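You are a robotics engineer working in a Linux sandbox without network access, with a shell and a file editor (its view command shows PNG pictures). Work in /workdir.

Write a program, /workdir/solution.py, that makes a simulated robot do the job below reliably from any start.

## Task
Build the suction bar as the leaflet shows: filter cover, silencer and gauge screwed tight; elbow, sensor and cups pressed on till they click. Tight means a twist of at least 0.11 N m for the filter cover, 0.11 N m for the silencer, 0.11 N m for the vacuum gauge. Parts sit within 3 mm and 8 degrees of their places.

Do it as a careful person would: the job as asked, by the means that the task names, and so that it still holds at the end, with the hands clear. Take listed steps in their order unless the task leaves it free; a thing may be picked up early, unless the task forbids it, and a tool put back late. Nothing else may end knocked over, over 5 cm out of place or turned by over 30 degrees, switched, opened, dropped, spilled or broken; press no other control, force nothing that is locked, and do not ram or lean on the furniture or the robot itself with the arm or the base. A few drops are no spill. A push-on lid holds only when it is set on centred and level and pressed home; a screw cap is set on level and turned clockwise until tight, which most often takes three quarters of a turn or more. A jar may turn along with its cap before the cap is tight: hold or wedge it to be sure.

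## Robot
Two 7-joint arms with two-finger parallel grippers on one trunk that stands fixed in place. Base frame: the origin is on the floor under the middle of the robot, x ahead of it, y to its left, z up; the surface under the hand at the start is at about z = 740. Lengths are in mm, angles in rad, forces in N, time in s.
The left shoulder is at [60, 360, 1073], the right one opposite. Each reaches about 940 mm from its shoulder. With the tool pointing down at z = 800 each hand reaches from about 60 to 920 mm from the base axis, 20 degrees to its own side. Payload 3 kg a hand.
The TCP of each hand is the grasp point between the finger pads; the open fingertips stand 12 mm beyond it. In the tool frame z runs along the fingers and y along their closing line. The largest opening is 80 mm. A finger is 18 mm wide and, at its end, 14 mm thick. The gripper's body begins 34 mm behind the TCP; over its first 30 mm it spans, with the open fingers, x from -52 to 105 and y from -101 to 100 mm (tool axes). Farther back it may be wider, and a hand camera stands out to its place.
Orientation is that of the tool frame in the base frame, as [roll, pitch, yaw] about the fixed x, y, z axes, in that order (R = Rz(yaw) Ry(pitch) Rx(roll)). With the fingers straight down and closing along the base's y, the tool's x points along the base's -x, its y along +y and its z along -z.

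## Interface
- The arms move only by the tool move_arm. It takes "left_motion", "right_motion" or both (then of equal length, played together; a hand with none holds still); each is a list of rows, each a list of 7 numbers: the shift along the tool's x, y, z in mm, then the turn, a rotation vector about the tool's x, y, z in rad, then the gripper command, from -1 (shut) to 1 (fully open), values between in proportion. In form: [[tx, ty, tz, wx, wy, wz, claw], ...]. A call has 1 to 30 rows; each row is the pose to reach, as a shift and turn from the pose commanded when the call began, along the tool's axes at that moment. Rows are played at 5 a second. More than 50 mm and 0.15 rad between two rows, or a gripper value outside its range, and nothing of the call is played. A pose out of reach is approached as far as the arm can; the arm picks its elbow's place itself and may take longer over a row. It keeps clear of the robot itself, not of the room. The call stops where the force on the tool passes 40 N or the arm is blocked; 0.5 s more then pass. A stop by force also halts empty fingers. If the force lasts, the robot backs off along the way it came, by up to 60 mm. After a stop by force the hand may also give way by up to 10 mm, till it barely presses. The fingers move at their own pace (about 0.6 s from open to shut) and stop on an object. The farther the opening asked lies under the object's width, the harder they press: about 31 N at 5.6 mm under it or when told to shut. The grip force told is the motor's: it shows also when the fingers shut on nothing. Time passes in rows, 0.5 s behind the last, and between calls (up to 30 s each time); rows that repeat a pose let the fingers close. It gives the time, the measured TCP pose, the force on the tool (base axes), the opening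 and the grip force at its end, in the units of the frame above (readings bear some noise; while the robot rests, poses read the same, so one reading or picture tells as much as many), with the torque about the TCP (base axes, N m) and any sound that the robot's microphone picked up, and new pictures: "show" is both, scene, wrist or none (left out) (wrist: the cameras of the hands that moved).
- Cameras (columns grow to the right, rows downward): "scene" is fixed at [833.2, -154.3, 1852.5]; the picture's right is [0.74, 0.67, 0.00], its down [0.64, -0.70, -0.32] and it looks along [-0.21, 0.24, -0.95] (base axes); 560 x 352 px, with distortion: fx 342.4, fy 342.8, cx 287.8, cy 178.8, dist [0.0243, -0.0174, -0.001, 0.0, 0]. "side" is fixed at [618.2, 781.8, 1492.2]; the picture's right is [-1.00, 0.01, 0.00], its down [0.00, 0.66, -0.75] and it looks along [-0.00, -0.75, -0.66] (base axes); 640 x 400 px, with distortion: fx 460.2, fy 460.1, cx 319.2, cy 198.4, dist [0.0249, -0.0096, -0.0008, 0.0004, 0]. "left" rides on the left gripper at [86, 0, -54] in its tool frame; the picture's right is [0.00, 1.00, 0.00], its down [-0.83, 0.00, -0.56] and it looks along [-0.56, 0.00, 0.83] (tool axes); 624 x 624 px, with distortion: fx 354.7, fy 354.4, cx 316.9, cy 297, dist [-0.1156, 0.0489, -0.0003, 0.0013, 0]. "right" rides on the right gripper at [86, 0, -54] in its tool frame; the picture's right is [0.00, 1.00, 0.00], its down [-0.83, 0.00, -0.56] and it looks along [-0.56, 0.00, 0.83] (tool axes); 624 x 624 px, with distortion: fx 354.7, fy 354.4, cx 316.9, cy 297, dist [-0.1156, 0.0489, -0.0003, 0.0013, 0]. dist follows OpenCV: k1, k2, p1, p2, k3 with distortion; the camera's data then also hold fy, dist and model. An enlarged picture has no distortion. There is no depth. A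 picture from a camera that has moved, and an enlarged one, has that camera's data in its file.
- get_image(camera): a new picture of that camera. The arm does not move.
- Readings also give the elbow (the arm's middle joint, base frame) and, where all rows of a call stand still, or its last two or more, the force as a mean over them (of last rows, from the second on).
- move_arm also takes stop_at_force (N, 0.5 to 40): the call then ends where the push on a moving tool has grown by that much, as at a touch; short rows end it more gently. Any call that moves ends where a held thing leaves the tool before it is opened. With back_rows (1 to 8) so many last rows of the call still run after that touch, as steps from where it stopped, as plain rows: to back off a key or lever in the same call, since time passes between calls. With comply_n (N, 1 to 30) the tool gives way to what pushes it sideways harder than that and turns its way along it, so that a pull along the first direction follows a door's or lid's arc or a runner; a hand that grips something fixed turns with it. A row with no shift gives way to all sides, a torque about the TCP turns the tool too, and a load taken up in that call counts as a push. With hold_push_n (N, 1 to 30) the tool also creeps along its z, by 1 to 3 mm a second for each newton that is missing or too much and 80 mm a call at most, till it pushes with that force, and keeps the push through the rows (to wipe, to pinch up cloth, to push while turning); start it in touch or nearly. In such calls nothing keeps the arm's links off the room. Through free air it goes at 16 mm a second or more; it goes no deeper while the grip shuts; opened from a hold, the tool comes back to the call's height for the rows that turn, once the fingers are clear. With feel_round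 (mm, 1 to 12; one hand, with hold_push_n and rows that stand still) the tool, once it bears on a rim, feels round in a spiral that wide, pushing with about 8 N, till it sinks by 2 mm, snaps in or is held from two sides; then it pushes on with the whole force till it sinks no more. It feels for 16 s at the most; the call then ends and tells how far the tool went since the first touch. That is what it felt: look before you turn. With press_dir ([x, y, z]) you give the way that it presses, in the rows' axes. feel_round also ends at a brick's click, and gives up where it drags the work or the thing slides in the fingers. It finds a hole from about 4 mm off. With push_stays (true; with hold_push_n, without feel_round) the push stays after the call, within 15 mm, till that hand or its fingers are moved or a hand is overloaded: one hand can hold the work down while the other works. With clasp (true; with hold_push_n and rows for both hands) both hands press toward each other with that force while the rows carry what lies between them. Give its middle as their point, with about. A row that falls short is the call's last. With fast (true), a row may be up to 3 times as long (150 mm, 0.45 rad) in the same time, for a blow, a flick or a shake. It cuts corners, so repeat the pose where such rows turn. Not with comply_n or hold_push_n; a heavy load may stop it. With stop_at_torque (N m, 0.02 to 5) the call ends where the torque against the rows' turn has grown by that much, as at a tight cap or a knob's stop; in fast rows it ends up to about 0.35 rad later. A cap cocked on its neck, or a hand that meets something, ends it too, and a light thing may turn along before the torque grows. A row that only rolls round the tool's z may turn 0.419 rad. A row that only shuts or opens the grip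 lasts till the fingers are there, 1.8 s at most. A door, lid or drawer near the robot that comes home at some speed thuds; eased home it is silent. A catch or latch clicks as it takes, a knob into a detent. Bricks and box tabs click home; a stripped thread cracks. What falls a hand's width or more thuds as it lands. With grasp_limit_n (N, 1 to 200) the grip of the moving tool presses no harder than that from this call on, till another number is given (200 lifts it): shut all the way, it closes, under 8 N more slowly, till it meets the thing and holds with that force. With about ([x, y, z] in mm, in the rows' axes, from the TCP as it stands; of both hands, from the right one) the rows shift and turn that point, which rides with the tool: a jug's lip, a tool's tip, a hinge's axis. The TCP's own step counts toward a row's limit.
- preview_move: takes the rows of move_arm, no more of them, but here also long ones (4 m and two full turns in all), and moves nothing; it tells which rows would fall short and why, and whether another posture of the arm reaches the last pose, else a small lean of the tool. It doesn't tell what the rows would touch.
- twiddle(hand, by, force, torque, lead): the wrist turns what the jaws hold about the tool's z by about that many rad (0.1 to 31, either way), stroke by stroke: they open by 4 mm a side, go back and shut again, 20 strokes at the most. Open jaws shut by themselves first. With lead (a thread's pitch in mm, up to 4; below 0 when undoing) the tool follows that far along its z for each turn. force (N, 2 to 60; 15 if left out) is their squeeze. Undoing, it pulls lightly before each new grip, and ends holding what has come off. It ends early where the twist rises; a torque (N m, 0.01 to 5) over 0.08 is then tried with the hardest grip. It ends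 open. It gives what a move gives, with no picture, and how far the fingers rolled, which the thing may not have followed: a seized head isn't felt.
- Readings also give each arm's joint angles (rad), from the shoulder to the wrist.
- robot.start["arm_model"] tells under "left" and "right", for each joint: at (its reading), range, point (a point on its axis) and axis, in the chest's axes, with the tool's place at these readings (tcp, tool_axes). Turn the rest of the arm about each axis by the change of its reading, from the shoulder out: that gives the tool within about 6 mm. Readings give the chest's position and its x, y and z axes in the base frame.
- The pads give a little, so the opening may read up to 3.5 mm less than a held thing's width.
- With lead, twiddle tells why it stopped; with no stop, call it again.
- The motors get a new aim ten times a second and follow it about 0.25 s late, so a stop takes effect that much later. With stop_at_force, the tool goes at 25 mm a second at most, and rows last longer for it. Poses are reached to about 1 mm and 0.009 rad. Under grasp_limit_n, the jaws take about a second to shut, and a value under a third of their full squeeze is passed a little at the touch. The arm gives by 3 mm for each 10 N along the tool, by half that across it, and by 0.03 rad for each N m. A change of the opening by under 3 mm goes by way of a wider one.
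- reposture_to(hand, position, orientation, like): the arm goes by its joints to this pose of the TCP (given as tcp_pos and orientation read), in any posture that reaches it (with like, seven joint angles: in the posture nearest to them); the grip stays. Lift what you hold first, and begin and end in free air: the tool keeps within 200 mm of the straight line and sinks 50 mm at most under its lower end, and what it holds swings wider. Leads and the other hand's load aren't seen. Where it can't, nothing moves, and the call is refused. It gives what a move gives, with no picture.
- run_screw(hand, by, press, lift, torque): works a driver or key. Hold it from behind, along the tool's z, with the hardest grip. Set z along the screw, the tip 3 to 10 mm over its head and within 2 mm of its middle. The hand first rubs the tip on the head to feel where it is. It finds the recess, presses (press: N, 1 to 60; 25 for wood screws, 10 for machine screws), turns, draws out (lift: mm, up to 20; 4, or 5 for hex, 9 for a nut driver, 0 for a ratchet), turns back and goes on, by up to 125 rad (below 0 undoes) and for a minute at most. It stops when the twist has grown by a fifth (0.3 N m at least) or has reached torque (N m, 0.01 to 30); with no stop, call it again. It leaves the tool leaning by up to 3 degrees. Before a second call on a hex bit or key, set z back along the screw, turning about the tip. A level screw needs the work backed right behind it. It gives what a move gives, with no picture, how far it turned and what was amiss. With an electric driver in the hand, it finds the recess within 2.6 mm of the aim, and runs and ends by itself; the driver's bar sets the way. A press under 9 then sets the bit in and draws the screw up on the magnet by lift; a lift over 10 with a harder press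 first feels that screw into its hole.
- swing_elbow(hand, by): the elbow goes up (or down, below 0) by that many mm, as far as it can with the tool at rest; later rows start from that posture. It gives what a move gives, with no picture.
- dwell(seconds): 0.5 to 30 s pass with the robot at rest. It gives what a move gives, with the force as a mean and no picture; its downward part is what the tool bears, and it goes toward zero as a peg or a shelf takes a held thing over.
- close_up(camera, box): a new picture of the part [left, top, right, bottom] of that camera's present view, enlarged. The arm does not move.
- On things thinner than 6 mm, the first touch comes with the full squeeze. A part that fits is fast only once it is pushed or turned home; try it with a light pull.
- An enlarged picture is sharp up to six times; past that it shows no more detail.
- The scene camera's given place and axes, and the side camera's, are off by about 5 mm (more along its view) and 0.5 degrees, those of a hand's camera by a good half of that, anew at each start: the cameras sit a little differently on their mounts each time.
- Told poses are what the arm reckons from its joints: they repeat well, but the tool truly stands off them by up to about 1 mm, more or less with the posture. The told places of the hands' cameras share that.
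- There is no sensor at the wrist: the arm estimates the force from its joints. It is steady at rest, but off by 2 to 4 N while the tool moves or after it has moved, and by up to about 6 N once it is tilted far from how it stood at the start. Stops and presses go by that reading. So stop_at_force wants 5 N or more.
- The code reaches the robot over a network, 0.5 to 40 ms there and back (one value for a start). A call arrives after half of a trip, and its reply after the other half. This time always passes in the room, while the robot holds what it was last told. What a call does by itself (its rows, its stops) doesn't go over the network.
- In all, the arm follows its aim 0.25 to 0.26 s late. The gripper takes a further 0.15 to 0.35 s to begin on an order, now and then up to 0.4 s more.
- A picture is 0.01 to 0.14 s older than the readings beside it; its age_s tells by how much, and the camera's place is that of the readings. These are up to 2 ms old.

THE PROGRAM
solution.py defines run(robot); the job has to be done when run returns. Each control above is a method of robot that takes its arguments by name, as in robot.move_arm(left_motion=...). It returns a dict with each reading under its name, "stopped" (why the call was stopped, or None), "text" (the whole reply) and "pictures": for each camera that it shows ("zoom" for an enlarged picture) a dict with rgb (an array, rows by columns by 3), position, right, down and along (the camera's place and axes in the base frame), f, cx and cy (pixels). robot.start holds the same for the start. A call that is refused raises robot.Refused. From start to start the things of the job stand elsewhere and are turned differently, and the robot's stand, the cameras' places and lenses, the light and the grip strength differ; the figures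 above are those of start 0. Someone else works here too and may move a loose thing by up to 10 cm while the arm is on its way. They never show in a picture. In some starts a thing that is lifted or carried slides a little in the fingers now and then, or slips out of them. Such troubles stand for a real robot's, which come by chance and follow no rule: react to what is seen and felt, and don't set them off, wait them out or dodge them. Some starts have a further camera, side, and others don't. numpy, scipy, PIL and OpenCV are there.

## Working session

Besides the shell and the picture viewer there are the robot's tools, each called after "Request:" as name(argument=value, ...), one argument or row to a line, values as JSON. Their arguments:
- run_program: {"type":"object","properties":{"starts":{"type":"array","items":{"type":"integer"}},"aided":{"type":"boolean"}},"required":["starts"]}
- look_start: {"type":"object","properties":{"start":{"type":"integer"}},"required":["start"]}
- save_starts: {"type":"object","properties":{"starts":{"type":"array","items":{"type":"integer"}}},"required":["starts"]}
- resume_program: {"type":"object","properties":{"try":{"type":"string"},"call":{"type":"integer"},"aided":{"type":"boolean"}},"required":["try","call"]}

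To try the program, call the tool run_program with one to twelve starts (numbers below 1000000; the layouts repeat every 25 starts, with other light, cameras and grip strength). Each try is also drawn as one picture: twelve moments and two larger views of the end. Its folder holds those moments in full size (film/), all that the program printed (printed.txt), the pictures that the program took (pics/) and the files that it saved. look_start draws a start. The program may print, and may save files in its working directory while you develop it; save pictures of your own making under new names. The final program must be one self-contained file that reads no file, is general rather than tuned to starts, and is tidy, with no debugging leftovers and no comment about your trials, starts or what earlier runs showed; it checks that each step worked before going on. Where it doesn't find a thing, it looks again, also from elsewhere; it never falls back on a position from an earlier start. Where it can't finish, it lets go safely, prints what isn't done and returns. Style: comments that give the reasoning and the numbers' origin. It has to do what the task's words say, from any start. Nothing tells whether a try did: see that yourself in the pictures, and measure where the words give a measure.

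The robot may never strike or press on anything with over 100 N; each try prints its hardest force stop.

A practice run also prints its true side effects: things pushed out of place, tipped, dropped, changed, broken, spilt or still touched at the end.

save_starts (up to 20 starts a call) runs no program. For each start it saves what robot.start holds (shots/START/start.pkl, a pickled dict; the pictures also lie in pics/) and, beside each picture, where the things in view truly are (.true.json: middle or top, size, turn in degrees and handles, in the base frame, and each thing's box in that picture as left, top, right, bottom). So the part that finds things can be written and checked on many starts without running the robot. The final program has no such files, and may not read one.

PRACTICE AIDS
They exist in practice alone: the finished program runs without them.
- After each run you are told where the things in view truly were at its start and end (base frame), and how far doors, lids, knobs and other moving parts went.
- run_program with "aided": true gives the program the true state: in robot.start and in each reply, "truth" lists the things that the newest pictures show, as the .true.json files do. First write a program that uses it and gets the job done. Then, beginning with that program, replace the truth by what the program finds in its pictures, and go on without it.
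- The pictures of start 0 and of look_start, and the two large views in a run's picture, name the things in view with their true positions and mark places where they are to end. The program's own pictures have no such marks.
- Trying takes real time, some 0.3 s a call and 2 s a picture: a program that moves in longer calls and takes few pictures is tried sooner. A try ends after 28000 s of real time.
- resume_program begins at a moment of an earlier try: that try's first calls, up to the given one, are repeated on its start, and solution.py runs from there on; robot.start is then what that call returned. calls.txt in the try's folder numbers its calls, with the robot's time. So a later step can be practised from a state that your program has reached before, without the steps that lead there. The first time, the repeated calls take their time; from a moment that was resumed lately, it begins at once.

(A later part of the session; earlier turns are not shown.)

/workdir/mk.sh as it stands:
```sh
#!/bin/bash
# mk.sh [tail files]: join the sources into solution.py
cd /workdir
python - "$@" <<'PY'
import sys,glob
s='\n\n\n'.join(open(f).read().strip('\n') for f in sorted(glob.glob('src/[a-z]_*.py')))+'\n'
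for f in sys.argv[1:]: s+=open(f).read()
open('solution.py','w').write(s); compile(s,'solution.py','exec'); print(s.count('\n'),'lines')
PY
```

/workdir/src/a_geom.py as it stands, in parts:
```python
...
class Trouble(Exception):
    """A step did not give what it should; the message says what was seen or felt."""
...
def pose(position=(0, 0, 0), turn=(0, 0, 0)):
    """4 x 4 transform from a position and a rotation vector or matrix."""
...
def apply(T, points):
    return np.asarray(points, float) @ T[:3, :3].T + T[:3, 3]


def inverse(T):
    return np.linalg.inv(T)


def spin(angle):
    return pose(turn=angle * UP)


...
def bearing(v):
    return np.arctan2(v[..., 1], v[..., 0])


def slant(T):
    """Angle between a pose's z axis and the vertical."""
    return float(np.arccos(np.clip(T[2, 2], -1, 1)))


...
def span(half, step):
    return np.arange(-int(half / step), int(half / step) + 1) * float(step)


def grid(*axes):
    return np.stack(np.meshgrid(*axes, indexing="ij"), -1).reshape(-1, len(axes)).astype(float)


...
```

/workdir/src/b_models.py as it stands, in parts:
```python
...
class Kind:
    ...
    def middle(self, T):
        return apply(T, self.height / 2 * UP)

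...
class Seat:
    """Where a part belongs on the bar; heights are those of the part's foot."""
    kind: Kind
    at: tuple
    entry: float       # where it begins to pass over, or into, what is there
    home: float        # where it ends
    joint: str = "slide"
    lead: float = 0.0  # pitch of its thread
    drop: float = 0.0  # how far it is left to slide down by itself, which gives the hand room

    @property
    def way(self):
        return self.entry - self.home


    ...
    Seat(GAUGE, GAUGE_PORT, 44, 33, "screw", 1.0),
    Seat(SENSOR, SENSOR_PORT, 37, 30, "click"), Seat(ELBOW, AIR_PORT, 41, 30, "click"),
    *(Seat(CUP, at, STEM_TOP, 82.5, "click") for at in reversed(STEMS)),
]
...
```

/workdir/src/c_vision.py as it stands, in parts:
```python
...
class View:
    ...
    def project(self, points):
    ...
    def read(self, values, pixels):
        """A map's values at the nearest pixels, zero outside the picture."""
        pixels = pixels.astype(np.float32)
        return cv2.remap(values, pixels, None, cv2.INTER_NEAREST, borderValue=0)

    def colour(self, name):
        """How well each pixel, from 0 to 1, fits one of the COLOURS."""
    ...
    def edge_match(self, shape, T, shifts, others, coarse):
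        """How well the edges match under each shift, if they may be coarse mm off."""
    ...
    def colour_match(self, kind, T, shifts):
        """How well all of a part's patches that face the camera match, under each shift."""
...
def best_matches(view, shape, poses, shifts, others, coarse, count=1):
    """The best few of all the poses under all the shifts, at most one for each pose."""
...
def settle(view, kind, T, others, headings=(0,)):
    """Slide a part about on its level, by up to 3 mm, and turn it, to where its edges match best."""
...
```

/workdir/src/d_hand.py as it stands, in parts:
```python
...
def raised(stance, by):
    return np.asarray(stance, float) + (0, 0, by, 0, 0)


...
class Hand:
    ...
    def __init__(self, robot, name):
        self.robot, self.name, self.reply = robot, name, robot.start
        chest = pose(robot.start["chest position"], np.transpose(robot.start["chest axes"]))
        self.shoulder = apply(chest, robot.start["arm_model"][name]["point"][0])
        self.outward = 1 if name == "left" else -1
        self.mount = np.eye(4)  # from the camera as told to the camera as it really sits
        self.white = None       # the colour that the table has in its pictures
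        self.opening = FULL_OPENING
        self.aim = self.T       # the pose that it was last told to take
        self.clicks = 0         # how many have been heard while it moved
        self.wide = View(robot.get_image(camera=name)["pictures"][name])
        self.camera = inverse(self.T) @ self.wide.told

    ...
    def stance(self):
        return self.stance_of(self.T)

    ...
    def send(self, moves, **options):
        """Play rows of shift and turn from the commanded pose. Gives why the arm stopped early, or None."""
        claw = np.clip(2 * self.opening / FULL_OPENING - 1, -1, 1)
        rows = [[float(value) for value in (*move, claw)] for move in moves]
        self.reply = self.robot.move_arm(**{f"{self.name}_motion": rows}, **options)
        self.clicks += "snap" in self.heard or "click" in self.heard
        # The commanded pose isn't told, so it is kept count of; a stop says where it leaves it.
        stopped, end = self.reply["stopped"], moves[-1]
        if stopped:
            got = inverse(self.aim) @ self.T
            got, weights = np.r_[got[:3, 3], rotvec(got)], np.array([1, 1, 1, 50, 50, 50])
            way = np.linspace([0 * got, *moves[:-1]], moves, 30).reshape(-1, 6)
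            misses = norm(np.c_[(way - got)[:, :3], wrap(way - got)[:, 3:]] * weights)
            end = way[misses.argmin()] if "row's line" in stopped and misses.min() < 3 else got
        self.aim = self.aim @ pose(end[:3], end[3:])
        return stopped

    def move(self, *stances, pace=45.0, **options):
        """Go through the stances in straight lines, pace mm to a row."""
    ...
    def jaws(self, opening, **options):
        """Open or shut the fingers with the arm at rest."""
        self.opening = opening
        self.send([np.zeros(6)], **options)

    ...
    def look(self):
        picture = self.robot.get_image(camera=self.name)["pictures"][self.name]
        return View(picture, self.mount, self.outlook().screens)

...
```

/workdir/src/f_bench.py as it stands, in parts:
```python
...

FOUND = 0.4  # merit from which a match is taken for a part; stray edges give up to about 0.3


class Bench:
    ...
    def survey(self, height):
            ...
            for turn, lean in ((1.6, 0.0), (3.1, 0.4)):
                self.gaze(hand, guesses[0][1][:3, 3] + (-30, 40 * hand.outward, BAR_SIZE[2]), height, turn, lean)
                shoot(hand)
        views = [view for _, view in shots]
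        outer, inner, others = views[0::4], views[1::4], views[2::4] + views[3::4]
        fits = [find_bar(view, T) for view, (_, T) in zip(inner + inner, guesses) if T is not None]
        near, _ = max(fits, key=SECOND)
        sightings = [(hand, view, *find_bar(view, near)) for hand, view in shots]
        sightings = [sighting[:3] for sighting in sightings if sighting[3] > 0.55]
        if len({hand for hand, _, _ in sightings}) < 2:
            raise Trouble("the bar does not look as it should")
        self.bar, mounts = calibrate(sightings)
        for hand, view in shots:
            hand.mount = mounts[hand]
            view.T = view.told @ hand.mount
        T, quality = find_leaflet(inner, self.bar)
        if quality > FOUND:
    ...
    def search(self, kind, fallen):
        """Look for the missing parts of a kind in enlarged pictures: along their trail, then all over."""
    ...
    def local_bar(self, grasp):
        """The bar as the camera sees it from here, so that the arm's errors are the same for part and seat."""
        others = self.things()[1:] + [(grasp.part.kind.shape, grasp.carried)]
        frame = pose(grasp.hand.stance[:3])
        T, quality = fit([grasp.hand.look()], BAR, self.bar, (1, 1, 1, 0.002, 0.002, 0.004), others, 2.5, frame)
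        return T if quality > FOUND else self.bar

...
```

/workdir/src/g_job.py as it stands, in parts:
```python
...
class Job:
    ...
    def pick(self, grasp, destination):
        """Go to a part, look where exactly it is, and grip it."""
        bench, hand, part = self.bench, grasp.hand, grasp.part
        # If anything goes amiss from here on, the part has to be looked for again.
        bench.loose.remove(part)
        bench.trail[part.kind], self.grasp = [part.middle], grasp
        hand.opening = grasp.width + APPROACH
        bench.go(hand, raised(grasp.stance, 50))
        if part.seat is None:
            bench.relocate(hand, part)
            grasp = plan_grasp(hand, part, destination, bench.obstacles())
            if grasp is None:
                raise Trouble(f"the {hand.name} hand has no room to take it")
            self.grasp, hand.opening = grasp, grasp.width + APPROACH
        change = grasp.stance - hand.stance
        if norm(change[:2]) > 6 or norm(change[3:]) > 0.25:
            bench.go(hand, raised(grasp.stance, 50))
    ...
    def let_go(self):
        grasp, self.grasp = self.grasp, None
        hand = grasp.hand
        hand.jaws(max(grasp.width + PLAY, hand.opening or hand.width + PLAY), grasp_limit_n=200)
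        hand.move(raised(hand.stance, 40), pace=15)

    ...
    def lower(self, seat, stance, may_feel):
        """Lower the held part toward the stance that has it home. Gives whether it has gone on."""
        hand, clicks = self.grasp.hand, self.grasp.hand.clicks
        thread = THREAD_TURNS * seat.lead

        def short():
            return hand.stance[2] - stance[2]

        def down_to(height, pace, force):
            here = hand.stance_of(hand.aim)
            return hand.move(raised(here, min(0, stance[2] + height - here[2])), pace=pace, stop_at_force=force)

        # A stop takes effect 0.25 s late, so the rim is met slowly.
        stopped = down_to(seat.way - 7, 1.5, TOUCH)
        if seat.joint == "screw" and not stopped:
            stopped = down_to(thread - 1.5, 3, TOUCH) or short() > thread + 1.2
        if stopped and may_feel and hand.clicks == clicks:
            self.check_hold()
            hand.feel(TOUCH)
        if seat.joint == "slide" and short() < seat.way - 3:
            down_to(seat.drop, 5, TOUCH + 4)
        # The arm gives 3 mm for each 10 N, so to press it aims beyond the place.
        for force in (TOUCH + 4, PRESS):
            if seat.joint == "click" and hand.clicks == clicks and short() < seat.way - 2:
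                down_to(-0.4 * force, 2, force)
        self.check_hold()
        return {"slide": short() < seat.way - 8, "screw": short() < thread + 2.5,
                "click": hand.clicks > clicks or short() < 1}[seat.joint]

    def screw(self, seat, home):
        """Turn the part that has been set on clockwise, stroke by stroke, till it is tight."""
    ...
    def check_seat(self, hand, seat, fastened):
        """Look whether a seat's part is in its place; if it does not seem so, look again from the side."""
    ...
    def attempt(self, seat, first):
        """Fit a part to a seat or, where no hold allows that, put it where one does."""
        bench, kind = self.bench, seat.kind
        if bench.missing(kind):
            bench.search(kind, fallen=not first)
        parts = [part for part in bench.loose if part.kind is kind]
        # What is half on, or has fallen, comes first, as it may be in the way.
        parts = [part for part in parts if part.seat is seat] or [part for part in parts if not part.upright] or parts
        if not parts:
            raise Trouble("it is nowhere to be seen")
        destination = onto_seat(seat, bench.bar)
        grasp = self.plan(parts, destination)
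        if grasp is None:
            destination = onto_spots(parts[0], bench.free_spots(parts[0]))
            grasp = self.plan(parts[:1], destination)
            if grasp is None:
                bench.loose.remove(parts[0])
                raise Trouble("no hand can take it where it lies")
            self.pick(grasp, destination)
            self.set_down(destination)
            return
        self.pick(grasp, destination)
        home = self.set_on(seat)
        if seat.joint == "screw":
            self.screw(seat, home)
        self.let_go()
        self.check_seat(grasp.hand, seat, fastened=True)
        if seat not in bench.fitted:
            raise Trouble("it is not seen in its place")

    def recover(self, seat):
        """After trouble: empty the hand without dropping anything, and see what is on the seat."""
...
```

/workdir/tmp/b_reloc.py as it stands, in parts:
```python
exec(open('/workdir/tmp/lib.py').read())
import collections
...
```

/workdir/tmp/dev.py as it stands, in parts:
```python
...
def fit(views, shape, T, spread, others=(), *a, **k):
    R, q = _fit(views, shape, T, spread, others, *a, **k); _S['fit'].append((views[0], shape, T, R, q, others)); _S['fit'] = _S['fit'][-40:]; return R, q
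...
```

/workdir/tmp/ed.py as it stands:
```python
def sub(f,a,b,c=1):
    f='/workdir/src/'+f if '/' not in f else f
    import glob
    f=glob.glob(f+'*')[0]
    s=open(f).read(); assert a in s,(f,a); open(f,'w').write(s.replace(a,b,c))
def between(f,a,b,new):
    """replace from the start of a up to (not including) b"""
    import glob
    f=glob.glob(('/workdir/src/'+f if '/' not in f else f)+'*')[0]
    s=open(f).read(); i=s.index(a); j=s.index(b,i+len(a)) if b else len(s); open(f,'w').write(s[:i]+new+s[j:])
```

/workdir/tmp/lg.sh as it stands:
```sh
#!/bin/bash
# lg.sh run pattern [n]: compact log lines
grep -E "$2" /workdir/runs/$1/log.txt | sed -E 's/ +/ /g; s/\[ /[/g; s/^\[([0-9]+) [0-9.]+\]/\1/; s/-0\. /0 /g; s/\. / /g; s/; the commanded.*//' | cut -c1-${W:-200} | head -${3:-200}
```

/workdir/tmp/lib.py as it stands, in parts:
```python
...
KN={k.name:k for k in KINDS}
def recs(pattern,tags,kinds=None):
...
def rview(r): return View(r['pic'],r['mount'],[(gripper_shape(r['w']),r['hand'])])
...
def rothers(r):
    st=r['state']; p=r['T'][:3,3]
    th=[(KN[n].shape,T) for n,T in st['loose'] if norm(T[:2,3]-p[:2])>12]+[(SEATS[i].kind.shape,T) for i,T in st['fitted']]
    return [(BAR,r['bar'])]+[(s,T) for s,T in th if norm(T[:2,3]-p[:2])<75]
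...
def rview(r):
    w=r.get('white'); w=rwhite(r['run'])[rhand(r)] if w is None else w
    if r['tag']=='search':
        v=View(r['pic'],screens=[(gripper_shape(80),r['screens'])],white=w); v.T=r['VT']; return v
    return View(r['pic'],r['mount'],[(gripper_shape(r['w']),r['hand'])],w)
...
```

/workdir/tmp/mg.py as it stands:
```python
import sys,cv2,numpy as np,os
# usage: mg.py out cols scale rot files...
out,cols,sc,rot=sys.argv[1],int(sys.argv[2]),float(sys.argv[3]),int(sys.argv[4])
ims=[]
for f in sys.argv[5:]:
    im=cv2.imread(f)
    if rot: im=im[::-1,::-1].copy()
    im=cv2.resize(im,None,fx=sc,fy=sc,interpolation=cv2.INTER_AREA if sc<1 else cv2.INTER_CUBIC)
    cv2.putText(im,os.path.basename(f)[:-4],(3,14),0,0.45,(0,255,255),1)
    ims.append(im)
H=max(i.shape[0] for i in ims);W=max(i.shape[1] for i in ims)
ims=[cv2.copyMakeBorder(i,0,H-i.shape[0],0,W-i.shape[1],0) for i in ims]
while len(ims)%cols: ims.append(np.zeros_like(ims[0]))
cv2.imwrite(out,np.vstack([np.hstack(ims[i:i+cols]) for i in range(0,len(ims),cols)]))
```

```bash
cd /workdir && cat > tmp/e1.py <<'EOF'
exec(open('/workdir/tmp/ed.py').read())
sub('f_','''        frame = pose(grasp.hand.stance[:3])
        T, quality = fit([grasp.hand.look()], BAR, self.bar, (1, 1, 1, 0.002, 0.002, 0.004), others, 2.5, frame)
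        return T if quality > FOUND else self.bar''','''        view, frame = grasp.hand.look(), pose(grasp.hand.stance[:3])
        [T] = best_matches(view, BAR, [self.bar], grid(*[span(4, 0.6)] * 3), others, 0.4)
        T, quality = fit([view], BAR, T, (1, 1, 1, 0.005, 0.005, 0.005), others, 1.5, frame, self.bar)
        return T if quality > BAR_FOUND else self.bar''')
sub('f_','''FOUND = 0.4  # merit from which a match is taken for a part; stray edges give up to about 0.3
''','''FOUND = 0.4       # merit from which a match is taken for a part; stray edges give up to about 0.3
BAR_FOUND = 0.55  # the bar shows 0.7 of its edges or more, a pose that is 2 mm off only half
''')
sub('f_','sighting[3] > 0.55]','sighting[3] > BAR_FOUND]')
sub('d_','''        self.clicks = 0         # how many have been heard while it moved
''','''        self.latched = False    # whether the part that it worked on last has clicked home and stayed so
''')
sub('d_','''        self.clicks += "snap" in self.heard or "click" in self.heard
''','''        # A catch snaps as it takes and pops as it comes undone; the part looks the same either way.
        self.latched = (self.latched or "snap" in self.heard or "click" in self.heard) and "pop" not in self.heard
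''')
sub('b_','''    drop: float = 0.0  # how far it is left to slide down by itself, which gives the hand room
''','''    drop: float = 0.0  # how far it is left to slide down by itself, which gives the hand room;
                       # below 0, how far the hand presses on beyond its place
''')
sub('b_','''    Seat(SENSOR, SENSOR_PORT, 37, 30, "click"), Seat(ELBOW, AIR_PORT, 41, 30, "click"),
    *(Seat(CUP, at, STEM_TOP, 82.5, "click") for at in reversed(STEMS)),''','''    Seat(SENSOR, SENSOR_PORT, 37, 30, "click", drop=-4), Seat(ELBOW, AIR_PORT, 41, 30, "click", drop=-4),
    *(Seat(CUP, at, STEM_TOP, 82.5, "click", drop=-4) for at in reversed(STEMS)),''')
sub('g_','''        hand, clicks = self.grasp.hand, self.grasp.hand.clicks
        thread = THREAD_TURNS * seat.lead
''','''        hand, thread = self.grasp.hand, THREAD_TURNS * seat.lead
''')
sub('g_','if stopped and may_feel and hand.clicks == clicks:','if stopped and may_feel and not hand.latched:')
sub('g_','if seat.joint == "click" and hand.clicks == clicks and','if seat.joint == "click" and not hand.latched and')
sub('g_','''        return {"slide": short() < seat.way - 8, "screw": short() < thread + 2.5,
                "click": hand.clicks > clicks or short() < 1}[seat.joint]
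''','''        return {"slide": short() < seat.way - 8, "screw": short() < thread + 2.5, "click": hand.latched}[seat.joint]

    def ease_off(self, seat):
        """Slacken the grip on a part that has clicked while bearing on it, as a sudden release may jolt it loose."""
        hand = self.grasp.hand
        hand.move(raised(hand.stance, seat.drop), pace=2.5)
        hand.jaws(0, grasp_limit_n=3)
''')
sub('g_','''            self.screw(seat, home)
        self.let_go()
        self.check_seat(grasp.hand, seat, fastened=True)
        if seat not in bench.fitted:
            raise Trouble("it is not seen in its place")''','''            self.screw(seat, home)
        if seat.joint == "click":
            self.ease_off(seat)
        self.let_go()
        self.check_seat(grasp.hand, seat, fastened=seat.joint != "click" or grasp.hand.latched)
        if seat not in bench.fitted:
            raise Trouble("it is not fast in its place")''')
sub('g_','''        hand.opening = grasp.width + APPROACH
        bench.go(hand, raised(grasp.stance, 50))
        if part.seat is None:''','''        hand.opening, hand.latched = grasp.width + APPROACH, False
        bench.go(hand, raised(grasp.stance, 50))
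        if part.seat is None:''')
EOF
python tmp/e1.py && ./mk.sh tmp/dev.py
```

```text
1848 lines
```

Request:
run_program(
  starts=[25,27,28,29,30,31],
  aided=true,
)

```text
start 25: the program ran to its end; ended at 705 s after 436 calls; force stops 0; side effects: none; picture: runs/023_start25/film.png
truly, at the start (base frame, mm): coil spring middle [616.0, 356.0, 763.0], turned -96.0 degrees; brass bush middle [610.0, 304.0, 757.0], turned -96.0 degrees; coil spring middle [661.0, 351.0, 763.0], turned -96.0 degrees; brass bush middle [656.0, 299.0, 757.0], turned -96.0 degrees; coil spring middle [707.0, 346.0, 763.0], turned -96.0 degrees; brass bush middle [701.0, 294.0, 757.0], turned -96.0 degrees; coil spring middle [753.0, 341.0, 763.0], turned -96.0 degrees; brass bush middle [747.0, 289.0, 757.0], turned -96.0 degrees; white filter middle [680.0, 157.0, 761.0], turned -90.0 degrees; ejector cartridge middle [680.0, 37.0, 766.0], turned -90.0 degrees; suction cup middle [676.0, -230.0, 765.0], turned -118.0 degrees; suction cup middle [755.0, -272.0, 765.0], turned -118.0 degrees; suction cup middle [639.0, -299.0, 765.0], turned -118.0 degrees; suction cup middle [718.0, -341.0, 765.0], turned -118.0 degrees; air elbow middle [681.0, 223.0, 763.0], turned -90.0 degrees; filter cover middle [680.0, 97.0, 769.0], turned -90.0 degrees
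truly, at the end (base frame, mm): coil spring middle [834.0, 186.0, 789.0], turned -107.0 degrees; brass bush middle [834.0, 185.0, 813.0], turned -107.0 degrees; coil spring middle [833.0, 95.0, 789.0], turned -117.0 degrees; brass bush middle [834.0, 95.0, 813.0], turned -105.0 degrees; coil spring middle [834.0, 4.0, 789.0], turned -116.0 degrees; brass bush middle [834.0, 4.0, 813.0], turned -85.0 degrees; coil spring middle [834.0, -86.0, 789.0], turned -126.0 degrees; brass bush middle [834.0, -86.0, 813.0], turned -136.0 degrees; white filter middle [788.0, 131.0, 793.0], turned -132.0 degrees; ejector cartridge middle [788.0, 49.0, 788.0], turned -91.0 degrees; suction cup middle [834.0, 4.0, 840.0], turned -98.0 degrees; suction cup middle [834.0, 185.0, 840.0], turned -69.0 degrees; suction cup middle [834.0, -86.0, 840.0], turned -108.0 degrees; suction cup middle [834.0, 95.0, 840.0], turned -88.0 degrees; air elbow middle [788.0, 206.0, 785.0], turned -90.0 degrees; filter cover middle [788.0, 132.0, 792.0], turned 113.0 degrees
The suction bar is built.

start 27: the program ran to its end; ended at 881 s after 515 calls; force stops 1, the hardest at 42 N; side effects: none; picture: runs/023_start27/film.png
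truly, at the start (base frame, mm): coil spring middle [663.0, 395.0, 763.0], turned -102.0 degrees; brass bush middle [652.0, 344.0, 757.0], turned -102.0 degrees; coil spring middle [708.0, 386.0, 763.0], turned -102.0 degrees; brass bush middle [697.0, 335.0, 757.0], turned -102.0 degrees; coil spring middle [753.0, 376.0, 763.0], turned -102.0 degrees; brass bush middle [743.0, 325.0, 757.0], turned -102.0 degrees; coil spring middle [798.0, 367.0, 763.0], turned -102.0 degrees; brass bush middle [788.0, 316.0, 757.0], turned -102.0 degrees; white filter middle [681.0, 173.0, 761.0], turned -84.0 degrees; ejector cartridge middle [694.0, 53.0, 766.0], turned -84.0 degrees; suction cup middle [674.0, -244.0, 765.0], turned -87.0 degrees; suction cup middle [764.0, -239.0, 765.0], turned -87.0 degrees; suction cup middle [678.0, -322.0, 765.0], turned -87.0 degrees; suction cup middle [768.0, -317.0, 765.0], turned -87.0 degrees; air elbow middle [674.0, 238.0, 763.0], turned -84.0 degrees; filter cover middle [687.0, 113.0, 769.0], turned -84.0 degrees
truly, at the end (base frame, mm): coil spring middle [834.0, 185.0, 789.0], turned -127.0 degrees; brass bush middle [834.0, 185.0, 813.0], turned 105.0 degrees; coil spring middle [834.0, 95.0, 789.0], turned -122.0 degrees; brass bush middle [834.0, 95.0, 813.0], turned -132.0 degrees; coil spring middle [833.0, 4.0, 789.0], turned -150.0 degrees; brass bush middle [834.0, 4.0, 813.0], turned -123.0 degrees; coil spring middle [834.0, -86.0, 789.0], turned 146.0 degrees; brass bush middle [834.0, -86.0, 813.0], turned -115.0 degrees; white filter middle [788.0, 132.0, 793.0], turned -125.0 degrees; ejector cartridge middle [788.0, 49.0, 788.0], turned -84.0 degrees; suction cup middle [834.0, -86.0, 840.0], turned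 -77.0 degrees; suction cup middle [834.0, 95.0, 840.0], turned -7.0 degrees; suction cup middle [834.0, 4.0, 840.0], turned -67.0 degrees; suction cup middle [834.0, 185.0, 840.0], turned -38.0 degrees; air elbow middle [788.0, 206.0, 785.0], turned -90.0 degrees; filter cover middle [788.0, 132.0, 792.0], turned 30.0 degrees
Trouble with the bush: the left hand did not get to its place (stopped in row 7 (left hand): the held thing left the tool; the commanded pose is now the measured one).
Trouble with the bush: it is not in the fingers, which are 0 mm apart.
Trouble with the sensor: the right hand did not get to its place (stopped in row 7 (right hand): the held thing left the tool; the commanded pose is now the measured one).
The suction bar is built.

start 28: the program ran to its end; ended at 691 s after 440 calls; force stops 0; side effects: none; picture: runs/023_start28/film.png
truly, at the start (base frame, mm): coil spring middle [691.0, 348.0, 763.0], turned -64.0 degrees; brass bush middle [714.0, 301.0, 757.0], turned -64.0 degrees; coil spring middle [732.0, 368.0, 763.0], turned -64.0 degrees; brass bush middle [755.0, 321.0, 757.0], turned -64.0 degrees; coil spring middle [773.0, 389.0, 763.0], turned -64.0 degrees; brass bush middle [796.0, 342.0, 757.0], turned -64.0 degrees; coil spring middle [814.0, 409.0, 763.0], turned -64.0 degrees; brass bush middle [838.0, 363.0, 757.0], turned -64.0 degrees; white filter middle [634.0, 115.0, 761.0], turned -85.0 degrees; ejector cartridge middle [645.0, -5.0, 766.0], turned -85.0 degrees; suction cup middle [814.0, -215.0, 765.0], turned -111.0 degrees; suction cup middle [898.0, -248.0, 765.0], turned -111.0 degrees; suction cup middle [785.0, -288.0, 765.0], turned -111.0 degrees; suction cup middle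 [869.0, -320.0, 765.0], turned -111.0 degrees; air elbow middle [629.0, 181.0, 763.0], turned -85.0 degrees; filter cover middle [640.0, 55.0, 769.0], turned -85.0 degrees
truly, at the end (base frame, mm): coil spring middle [834.0, 186.0, 789.0], turned -84.0 degrees; brass bush middle [834.0, 186.0, 813.0], turned -72.0 degrees; coil spring middle [834.0, 95.0, 789.0], turned -82.0 degrees; brass bush middle [834.0, 95.0, 813.0], turned -81.0 degrees; coil spring middle [833.0, 4.0, 789.0], turned -88.0 degrees; brass bush middle [834.0, 5.0, 813.0], turned -83.0 degrees; coil spring middle [833.0, -85.0, 789.0], turned -93.0 degrees; brass bush middle [834.0, -86.0, 813.0], turned -123.0 degrees; white filter middle [788.0, 132.0, 793.0], turned -54.0 degrees; ejector cartridge middle [788.0, 50.0, 788.0], turned -74.0 degrees; suction cup middle [834.0, 4.0, 840.0], turned -101.0 degrees; suction cup middle [834.0, 95.0, 840.0], turned -91.0 degrees; suction cup middle [834.0, -86.0, 840.0], turned -101.0 degrees; suction cup middle [834.0, 185.0, 840.0], turned -61.0 degrees; air elbow middle [788.0, 206.0, 785.0], turned -90.0 degrees; filter cover middle [788.0, 132.0, 792.0], turned 139.0 degrees
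The suction bar is built.

start 29: the program ran to its end; ended at 695 s after 440 calls; force stops 0; side effects: none; picture: runs/023_start29/film.png
truly, at the start (base frame, mm): coil spring middle [733.0, 352.0, 763.0], turned -82.0 degrees; brass bush middle [740.0, 300.0, 757.0], turned -82.0 degrees; coil spring middle [779.0, 358.0, 763.0], turned -82.0 degrees; brass bush middle [786.0, 306.0, 757.0], turned -82.0 degrees; coil spring middle [825.0, 364.0, 763.0], turned -82.0 degrees; brass bush middle [831.0, 312.0, 757.0], turned -82.0 degrees; coil spring middle [870.0, 370.0, 763.0], turned -82.0 degrees; brass bush middle [877.0, 319.0, 757.0], turned -82.0 degrees; white filter middle [635.0, 195.0, 761.0], turned -86.0 degrees; ejector cartridge middle [643.0, 75.0, 766.0], turned -86.0 degrees; suction cup middle [677.0, -195.0, 765.0], turned -106.0 degrees; suction cup middle [764.0, -219.0, 765.0], turned -106.0 degrees; suction cup middle [656.0, -270.0, 765.0], turned -106.0 degrees; suction cup middle [743.0, -294.0, 765.0], turned -106.0 degrees; air elbow middle [630.0, 261.0, 763.0], turned -86.0 degrees; filter cover middle [639.0, 135.0, 769.0], turned -86.0 degrees
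truly, at the end (base frame, mm): coil spring middle [834.0, 185.0, 789.0], turned -92.0 degrees; brass bush middle [834.0, 185.0, 813.0], turned -81.0 degrees; coil spring middle [834.0, 95.0, 789.0], turned -102.0 degrees; brass bush middle [834.0, 95.0, 813.0], turned -92.0 degrees; coil spring middle [835.0, 4.0, 789.0], turned -111.0 degrees; brass bush middle [834.0, 5.0, 813.0], turned -92.0 degrees; coil spring middle [834.0, -85.0, 789.0], turned -82.0 degrees; brass bush middle [834.0, -86.0, 813.0], turned -141.0 degrees; white filter middle [788.0, 132.0, 793.0], turned -127.0 degrees; ejector cartridge middle [788.0, 49.0, 788.0], turned -88.0 degrees; suction cup middle [834.0, 4.0, 840.0], turned -86.0 degrees; suction cup middle [834.0, 185.0, 840.0], turned -77.0 degrees; suction cup middle [834.0, -86.0, 840.0], turned -96.0 degrees; suction cup middle [834.0, 95.0, 840.0], turned -6.0 degrees; air elbow middle [788.0, 206.0, 785.0], turned -90.0 degrees; filter cover middle [788.0, 132.0, 792.0], turned 129.0 degrees
The suction bar is built.

start 30: the program ran to its end; ended at 791 s after 459 calls; force stops 1, the hardest at 45 N; side effects: none; picture: runs/023_start30/film.png
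truly, at the start (base frame, mm): coil spring middle [667.0, 433.0, 763.0], turned -122.0 degrees; brass bush middle [640.0, 389.0, 757.0], turned -122.0 degrees; coil spring middle [706.0, 408.0, 763.0], turned -122.0 degrees; brass bush middle [679.0, 364.0, 757.0], turned -122.0 degrees; coil spring middle [745.0, 384.0, 763.0], turned -122.0 degrees; brass bush middle [717.0, 340.0, 757.0], turned -122.0 degrees; coil spring middle [784.0, 359.0, 763.0], turned -122.0 degrees; brass bush middle [756.0, 315.0, 757.0], turned -122.0 degrees; white filter middle [686.0, 165.0, 761.0], turned -109.0 degrees; ejector cartridge middle [646.0, 51.0, 766.0], turned -109.0 degrees; suction cup middle [829.0, -242.0, 765.0], turned -90.0 degrees; suction cup middle [919.0, -243.0, 765.0], turned -90.0 degrees; suction cup middle [828.0, -320.0, 765.0], turned -90.0 degrees; suction cup middle [918.0, -321.0, 765.0], turned -90.0 degrees; air elbow middle [708.0, 227.0, 763.0], turned -109.0 degrees; filter cover middle [666.0, 108.0, 769.0], turned -109.0 degrees
truly, at the end (base frame, mm): coil spring middle [835.0, 186.0, 789.0], turned -142.0 degrees; brass bush middle [834.0, 185.0, 813.0], turned -123.0 degrees; coil spring middle [834.0, 94.0, 789.0], turned -142.0 degrees; brass bush middle [834.0, 95.0, 813.0], turned -154.0 degrees; coil spring middle [834.0, 5.0, 789.0], turned -143.0 degrees; brass bush middle [834.0, 5.0, 813.0], turned -152.0 degrees; coil spring middle [833.0, -86.0, 789.0], turned 147.0 degrees; brass bush middle [834.0, -86.0, 813.0], turned -153.0 degrees; white filter middle [788.0, 132.0, 793.0], turned -121.0 degrees; suction cup middle [834.0, 4.0, 840.0], turned -41.0 degrees; suction cup middle [834.0, 185.0, 840.0], turned -41.0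 degrees; suction cup middle [834.0, -86.0, 840.0], turned -60.0 degrees; suction cup middle [834.0, 95.0, 840.0], turned -9.0 degrees; air elbow middle [788.0, 206.0, 785.0], turned -90.0 degrees; filter cover middle [788.0, 132.0, 792.0], turned 17.0 degrees; silencer middle [788.0, 50.0, 798.0], turned 46.0 degrees
The suction bar is built.

start 31: the program ran to its end; ended at 829 s after 350 calls; force stops 0; side effects: none; picture: runs/023_start31/film.png
truly, at the start (base frame, mm): coil spring middle [701.0, 435.0, 763.0], turned -120.0 degrees; brass bush middle [676.0, 389.0, 757.0], turned -120.0 degrees; coil spring middle [741.0, 412.0, 763.0], turned -120.0 degrees; brass bush middle [716.0, 367.0, 757.0], turned -120.0 degrees; coil spring middle [781.0, 389.0, 763.0], turned -120.0 degrees; brass bush middle [756.0, 344.0, 757.0], turned -120.0 degrees; coil spring middle [821.0, 366.0, 763.0], turned -120.0 degrees; brass bush middle [796.0, 321.0, 757.0], turned -120.0 degrees; white filter middle [642.0, 109.0, 761.0], turned -92.0 degrees; ejector cartridge middle [639.0, -10.0, 766.0], turned -92.0 degrees; suction cup middle [750.0, -213.0, 765.0], turned -103.0 degrees; suction cup middle [837.0, -234.0, 765.0], turned -103.0 degrees; suction cup middle [732.0, -289.0, 765.0], turned -103.0 degrees; suction cup middle [820.0, -310.0, 765.0], turned -103.0 degrees; air elbow middle [644.0, 175.0, 763.0], turned -92.0 degrees; filter cover middle [640.0, 50.0, 769.0], turned -92.0 degrees
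truly, at the end (base frame, mm): coil spring middle [835.0, 185.0, 789.0], turned -153.0 degrees; brass bush middle [834.0, 186.0, 813.0], turned -130.0 degrees; coil spring middle [834.0, 95.0, 789.0], turned -133.0 degrees; brass bush middle [834.0, 95.0, 813.0], turned -140.0 degrees; coil spring middle [834.0, 4.0, 789.0], turned -159.0 degrees; brass bush middle [834.0, 4.0, 813.0], turned -160.0 degrees; coil spring middle [833.0, -86.0, 789.0], turned 141.0 degrees; brass bush middle [834.0, -86.0, 813.0], turned -148.0 degrees; white filter middle [788.0, 132.0, 793.0], turned -114.0 degrees; ejector cartridge middle [788.0, 50.0, 788.0], turned -92.0 degrees; suction cup middle [750.0, -213.0, 765.0], turned -103.0 degrees; suction cup middle [837.0, -234.0, 765.0], turned -103.0 degrees; suction cup middle [732.0, -289.0, 765.0], turned -103.0 degrees; suction cup middle [820.0, -310.0, 765.0], turned -103.0 degrees; air elbow middle [644.0, 175.0, 763.0], turned -92.0 degrees; filter cover middle [641.0, 49.0, 769.0], turned -92.0 degrees
Trouble with the filter cover: it is no longer where it was.
Trouble with the filter cover: it is no longer where it was.
Trouble with the filter cover: it is no longer where it was.
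Trouble with the filter cover: it is no longer where it was.
Trouble with the filter cover: it is no longer where it was.
Trouble with the filter cover: it is no longer where it was.
Trouble with the filter cover: it is no longer where it was.
Trouble with the filter cover: it is no longer where it was.
Trouble with the filter cover: it is no longer where it was.
Trouble with the filter cover: it is no longer where it was.
Stopped: the filter cover could not be fitted, and the later steps build on it.
Not fitted: filter cover, silencer, gauge, sensor, elbow, cup, cup, cup, cup.
```

```bash
cd /workdir; cat > tmp/sum.py <<'EOF'
import sys,glob,re
for d in sorted(glob.glob(f'/workdir/runs/{sys.argv[1]}')):
    L=open(d+'/log.txt').read().splitlines(); out=[]
    for l in L:
        n=l[1:5].strip().split()[0] if l.startswith('[') else ''
        m=re.search(r'RELOC (\w+) ([\d.]+)',l)
        if m and float(m[2])<.55: out.append(f'{n}:R-{m[1]}{m[2]}')
        m=re.search(r'HELD (\w+) .* q ([-\d.]+)',l)
        if m and float(m[2])<.72: out.append(f'{n}:H-{m[1]}{m[2]}')
        m=re.search(r'LBAR q ([\d.]+)',l)
        if m and float(m[1])<.68: out.append(f'{n}:B{m[1]}')
        m=re.search(r'SEATED (\w+) (\w+) q ([-\d.]+)',l)
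        if m and (m[2]!='True' or float(m[3])<(.55 if m[1]=='spring' else .66)): out.append(f'{n}:S-{m[1]}{m[2][0]}{m[3]}')
        m=re.search(r'(RELOC|HELD) (\w+) .*TRUE d \[(.*?)\]',l)
        if m and max(abs(float(v)) for v in m[3].split())>2.5: out.append(f'{n}:ERR-{m[1][0]}-{m[2]}[{" ".join(m[3].split())}]')
        m=re.search(r'HEARD (.*)',l)
        if m and m[1]!='snap': out.append(f'{n}:{m[1].upper()}')
        if 'TROUBLE' in l: out.append(f'{n}:T')
        if ' DOWN ' in l: out.append(f'{n}:down')
        if 'feel_round' in l: out.append(f'{n}:feel')
        if 'STOP' in l and not re.search('changed by|torque|twist|feel_round',l): out.append(f"{n}:STOP({l.split('STOP')[1][:30].strip()})")
    print(d.split('/')[-1].replace('start',''),'snaps',sum('HEARD snap' in l for l in L),L[-1][-20:].split('.')[0],' '.join(out))
EOF
python tmp/sum.py '023*'; W=150 tmp/lg.sh 023_start31 'spot filter cover|RELOC cover|SEARCH' 14; ls runs/023_start31/*cover* | head -4
```

```text
023_25 snaps 6 ND cpu 107 76:ERR-H-spring[0.9 0.1 -3.1] 243:feel 278:feel 331:feel 417:down
023_27 snaps 6 ND cpu 151 83:H-spring0.68 96:STOP(the held thing left the tool) 96:T 107:T 166:B0.67 196:B0.67 216:feel 273:feel 310:feel 361:STOP(the held thing left the tool) 361:T 364:S-sensorF0.22 366:S-sensorF0.35 382:down 396:down 410:feel 428:feel 496:down
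023_28 snaps 6 END cpu 96 59:R-spring0.52 72:S-springT0.52 81:H-spring0.71 81:ERR-H-spring[1.5 2.2 -2.9] 179:ERR-R-cover[2.7 1.8 0.8] 278:feel 335:feel 361:R-cup0.45 378:R-cup0.48 395:R-cup0.51 421:down
023_29 snaps 6 ND cpu 104 85:R-bush0.51 145:ERR-R-filter[1.9 3.7 1.5] 230:R-silencer0.44 242:feel 267:R-gauge0.53 277:feel 341:ERR-R-elbow[2.3 2.7 1.5] 377:R-cup0.49 395:R-cup0.50 402:ERR-H-cup[2.7 -2.6 2.5] 421:down 424:R-cup0.42 424:ERR-R-cup[-1.2 1.7 -6.9]
023_30 snaps 6 ND cpu 100 41:R-spring0.54 54:S-springT0.50 56:R-spring0.48 69:S-springT0.54 71:ERR-R-spring[-0.6 -2.6 1.] 93:ERR-H-bush[-1.4 -2.8 1.2] 174:ERR-H-cartridge[-0.4 -2.7 1.] 193:feel 255:feel 291:feel 362:ERR-R-elbow[-0.9 -2.6 1.] 369:ERR-H-elbow[-1.4 -2.6 0.7] 440:down
023_31 snaps 0 ND cpu 376 44:R-spring0.49 44:ERR-R-spring[-10. -1.7 8.9] 58:S-springT0.54 60:R-spring0.48 82:ERR-H-spring[-3.2 -0.7 -0.1] 97:ERR-H-bush[-2.9 -1.2 0.4] 112:ERR-H-bush[-3.1 -1.6 0.5] 127:ERR-H-bush[-3.9 -0.8 -0.2] 142:ERR-H-bush[-3.6 -1.3 -0.6] 150:ERR-R-filter[-3.2 -0.9 0.9] 158:ERR-H-filter[-3.3 -2.1 0.4] 166:ERR-R-cartridge[-2.8 -2.2 0.9] 173:ERR-H-cartridge[-2.7 -2.5 0.8] 186:R-cover0.00 186:T 203:R-cover0.00 203:ERR-R-cover[-2.6 -0.9 0.9] 203:T 221:R-cover0.00 221:ERR-R-cover[-2.7 -1.2 0.9] 221:T 239:R-cover0.00 239:ERR-R-cover[-3. -0.6 0.9] 239:T 257:R-cover0.00 257:ERR-R-cover[-2.7 -1.2 0.9] 257:T 275:R-cover0.00 275:ERR-R-cover[-2.6 -1.1 0.9] 275:T 293:R-cover0.00 293:ERR-R-cover[-2.7 -0.9 0.9] 293:T 311:R-cover0.00 311:T 329:R-cover0.00 329:ERR-R-cover[-2.6 -1.1 0.9] 329:T 347:R-cover0.00 347:ERR-R-cover[-2.8 -0.8 0.9] 347:T
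20 spot filter cover 0.7s 0.69 [640.9 49.4 747.1] s0
20 SEARCH spring False
27 SEARCHED missing 0 [823.2 367.8 762.1] s0 TRUE d [-2.2 -1.8 0.9] tilt 0 vs 0 [780.6 388.6 762.1] s0 TRUE d [0.4 0.4 0.9] tilt 0 vs 0 [742.6 412.3 7
186 spot filter cover 0.3s
186 RELOC cover 0.00 [640.9 49.4 768.1] [0 0 0 0 0 0.] TRUE d [0.1 -0.4 0.9] tilt 0 vs 0
188 SEARCH filter cover True
190 spot filter cover 4.1s 0.32 [641.1 50.8 739.1] s0
191 spot filter cover 3.1s
192 spot filter cover 4.5s
193 spot filter cover 3.8s
196 spot filter cover 6.2s
199 spot filter cover 5.6s
201 spot filter cover 4.3s 0.64 [643.6 49.9 747.1] s0 0.20 [674.1 40.2 765.9] s92
201 SEARCHED missing 0 [643.6 49.9 768.1] s0 TRUE d [-2.6 -0.9 0.9] tilt 0 vs 0
runs/023_start31/o186_reloc_cover.jpg
runs/023_start31/o190_search_cover.jpg
runs/023_start31/o191_search_cover.jpg
runs/023_start31/o192_search_cover.jpg
```

```bash
cd /workdir && python tmp/mg.py tmp/a.png 4 0.62 0 runs/023_start31/o186_reloc_cover.jpg runs/023_start31/o190_search_cover.jpg runs/023_start31/o201_search_cover.jpg runs/023_start31/o044_reloc_spring.jpg runs/023_start29/o424_reloc_cup.jpg runs/023_start29/o230_reloc_silencer.jpg runs/023_start28/o361_reloc_cup.jpg runs/023_start29/o085_reloc_bush.jpg; grep -h BAR runs/023*/log.txt | grep -v LBAR | cut -c1-90
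```

```text
[ 20   28.1] BAR [810.4  49.6 739.7] 0.0013 scenery 1333 missing ['spring'] spots [630.  1
[ 20   28.0] BAR [809.9  50.1 738.4] 0.0012 scenery 1333 missing ['spring'] spots [648. -1
[ 20   25.9] BAR [809.9  49.3 739.2] 0.0012 scenery 1333 missing ['spring'] spots [702. -1
[ 20   27.5] BAR [809.2  49.5 738.5] 0.0008 scenery 1333 missing ['spring'] spots [702.   
[ 20   27.2] BAR [810.6  50.4 739. ] -0.0012 scenery 1333 missing ['spring'] spots [684.  
[ 20   26.4] BAR [811.7  50.3 739.1] -0.0007 scenery 1333 missing ['spring'] spots [684.  
```

View /workdir/tmp/a.png

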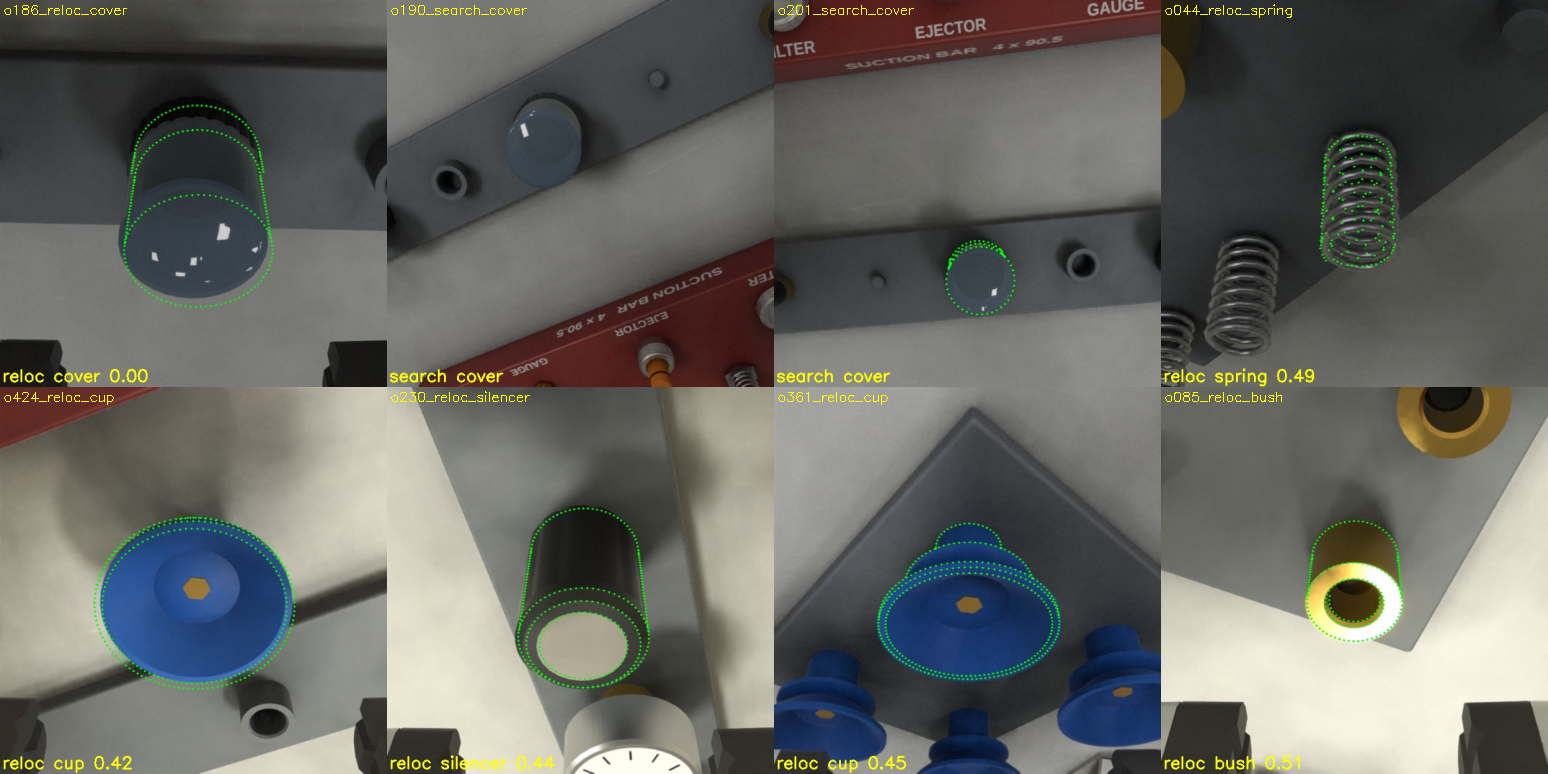

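```bash
cd /workdir && cat tmp/b_reloc.py; cat > tmp/b_col.py <<'EOF'
exec(open('/workdir/tmp/lib.py').read())
from collections import defaultdict
S=defaultdict(list); Q=defaultdict(list); Z=defaultdict(list)
for r in recs('015*',('reloc',))+recs('023*',('reloc',)):
    k=KN[r['kind']]; v=rview(r); T=r['T0']
    if slant(T)>.1 or (r['run']=='023_31' and r['n']>210): continue
    o=rothers(r)+[(k.stand,r['T'])]*bool(k.stand)
    T=settle(v,k,best_matches(v,k.shape,[T],grid(span(6,.7),span(6,.7),[0]),o,.5)[0],o,span(.2,.05) if k.period else [0])
    res=[]
    for sz in (.1,2):
        R,q=fit([v],k.shape,T,(3,3,sz,.002,.002,.3),o,.8,pose(k.middle(T))); e=v.edge_match(k.shape,R,STILL,o,.3)[0]; res.append(np.sqrt(max(0,q*e)))
    Q[k.name].append(res+[v.colour_match(k,R,STILL)[0]]); Z[r['run']].append(R[2,3]-(748 if R[2,3]>744 else 740))
    if res[1]<.5: print(r['run'],r['n'],k.name,np.round(res,2)); continue
    eye=apply(inverse(R),v.eye)
    for i,(c,w,p) in enumerate(k.patches):
        if w=='side': p=apply(spin(bearing(eye)),p)
        px=v.project(apply(R,p))[None]; S[k.name,i,c,w].append([v.read(v.colour(c),px).mean()]+[np.median(v.read(m,px)) for m in v.tones])
for k,q in Q.items(): q=np.array(q); print(k,len(q),'min',q.min(0),'med',np.median(q,0))
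for k,s in S.items(): s=np.array(s); print(*k,'match',s[:,0].min().round(2),np.median(s[:,0]).round(2),'h %.0f-%.0f s %.2f-%.2f v %.2f-%.2f'%tuple(np.c_[s.min(0),s.max(0)][1:].ravel()))
for k,z in Z.items(): print(k,'z %.1f sd %.1f'%(np.median(z),np.std(z)),end='; ')
EOF
python tmp/b_col.py
```

```text
exec(open('/workdir/tmp/lib.py').read())
import collections
S=collections.defaultdict(list); rng=np.random.default_rng(0)
for r in recs(sys.argv[1],('reloc',),sys.argv[2:] or None):
    k=KN[r['kind']]; v=rview(r); t=rtruth(r); b=rbench(r); m=k.middle(r['T'])+rng.uniform(-4,4,3)*(1,1,0); t0=time.time()
    F=spot_parts(v,k,rests(k,slant(r['T0'])>.25),m,0,b.levels,b.screens(m))
    if not F: print('NONE',r['run'],r['n'],k.name); continue
    q,T=F[0]; d=(np.array(t['centre'])-6*T[:3,1]*(k is ELBOW) if t else k.middle(r['T']))-k.middle(T)
    S[k.name].append((q,norm(d),time.time()-t0,F[1][0] if len(F)>1 else 0))
    if q<.45 or norm(d)>2.8 or (k is SPRING and t['tilt']<5 and abs(wrap(t['yaw']-np.degrees(bearing(T[:3,0])),360))>45): print(r['run'],r['n'],k.name,'%.2f'%q,d,t and (t['yaw'],t['tilt']),np.degrees([bearing(T[:3,0]),slant(T)]))
for n,a in S.items(): a=np.array(a); print(n,len(a),'merit min %.2f med %.2f'%(a[:,0].min(),np.median(a[:,0])),'err med %.1f max %.1f'%(np.median(a[:,1]),a[:,1].max()),'t %.1f'%a[:,2].mean(),'second %.2f'%a[:,3].max())
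023_30 41 spring [0.49 0.48]
spring 43 min [0.49 0.48 0.83] med [0.61 0.63 1.  ]
bush 42 min [0.69 0.8  0.69] med [0.85 0.9  1.  ]
filter 10 min [0.68 0.84 0.97] med [0.86 0.88 1.  ]
ejector cartridge 13 min [0.79 0.79 1.  ] med [0.91 0.92 1.  ]
filter cover 11 min [0.59 0.62 0.  ] med [0.74 0.78 1.  ]
silencer 9 min [0.49 0.76 0.87] med [0.77 0.79 1.  ]
gauge 8 min [0.53 0.75 1.  ] med [0.76 0.81 1.  ]
sensor 10 min [0.82 0.96 1.  ] med [0.93 0.97 1.  ]
elbow 8 min [0.55 0.82 0.6 ] med [0.8  0.83 1.  ]
cup 40 min [0.39 0.69 1.  ] med [0.82 0.87 1.  ]
spring 0 ribbed side match 0.81 0.96 h 45-313 s 0.01-0.04 v 0.30-0.76
spring 1 ribbed always match 0.61 1.0 h 47-215 s 0.01-0.07 v 0.27-0.90
bush 0 brass side match 0.0 1.0 h 39-59 s 0.08-0.62 v 0.24-0.39
bush 1 brass top match 0.17 1.0 h 39-153 s 0.11-0.65 v 0.51-1.80
bush 2 dark top match 1.0 1.0 h 33-145 s 0.06-0.76 v 0.07-0.34
filter 0 white side match 0.7 0.87 h 32-51 s 0.09-0.11 v 0.48-0.67
filter 1 white top match 1.0 1.0 h 30-49 s 0.02-0.06 v 0.83-1.30
filter 2 dark top match 1.0 1.0 h 44-51 s 0.08-0.13 v 0.26-0.45
ejector cartridge 0 orange side match 1.0 1.0 h 22-25 s 0.66-0.82 v 0.54-0.83
ejector cartridge 1 orange top match 1.0 1.0 h 20-25 s 0.49-0.78 v 0.80-1.41
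filter cover 0 pale blue side match 0.0 0.89 h 192-215 s 0.12-0.19 v 0.37-0.60
filter cover 1 pale blue top match 0.83 1.0 h 213-215 s 0.23-0.28 v 0.61-0.85
filter cover 2 black side match 0.99 1.0 h 66-215 s 0.03-0.10 v 0.10-0.22
silencer 0 black side match 0.98 1.0 h 113-220 s 0.03-0.07 v 0.12-0.21
silencer 1 grey top match 1.0 1.0 h 40-45 s 0.04-0.06 v 0.60-0.91
silencer 2 black top match 0.46 0.97 h 67-245 s 0.01-0.05 v 0.20-0.38
gauge 0 white top match 0.83 1.0 h 29-84 s 0.01-0.05 v 0.89-1.21
gauge 1 dark top match 1.0 1.0 h 177-247 s 0.02-0.12 v 0.21-0.37
gauge 2 steel side match 1.0 1.0 h 29-211 s 0.01-0.06 v 0.34-0.46
sensor 0 yellow side match 1.0 1.0 h 51-54 s 0.74-0.88 v 0.52-0.99
sensor 1 dark top match 1.0 1.0 h 22-215 s 0.02-0.09 v 0.22-0.41
elbow 0 black side match 1.0 1.0 h 35-227 s 0.02-0.10 v 0.14-0.23
elbow 1 brass side match 1.0 1.0 h 41-43 s 0.51-0.60 v 0.28-0.40
elbow 2 blue always match 0.06 1.0 h 218-222 s 0.32-0.70 v 0.29-0.80
cup 0 blue side match 1.0 1.0 h 218-221 s 0.68-0.80 v 0.47-0.87
cup 1 blue top match 1.0 1.0 h 217-221 s 0.63-0.78 v 0.46-0.84
015_1 z 0.4 sd 0.6; 015_13 z 0.4 sd 0.7; 015_16 z 0.2 sd 0.9; 015_22 z 0.3 sd 1.4; 023_25 z 0.1 sd 0.6; 023_27 z -1.0 sd 0.4; 023_28 z 0.1 sd 0.9; 023_29 z 0.2 sd 1.4; 023_30 z -0.6 sd 0.5; 023_31 z -0.8 sd 0.5; 
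```

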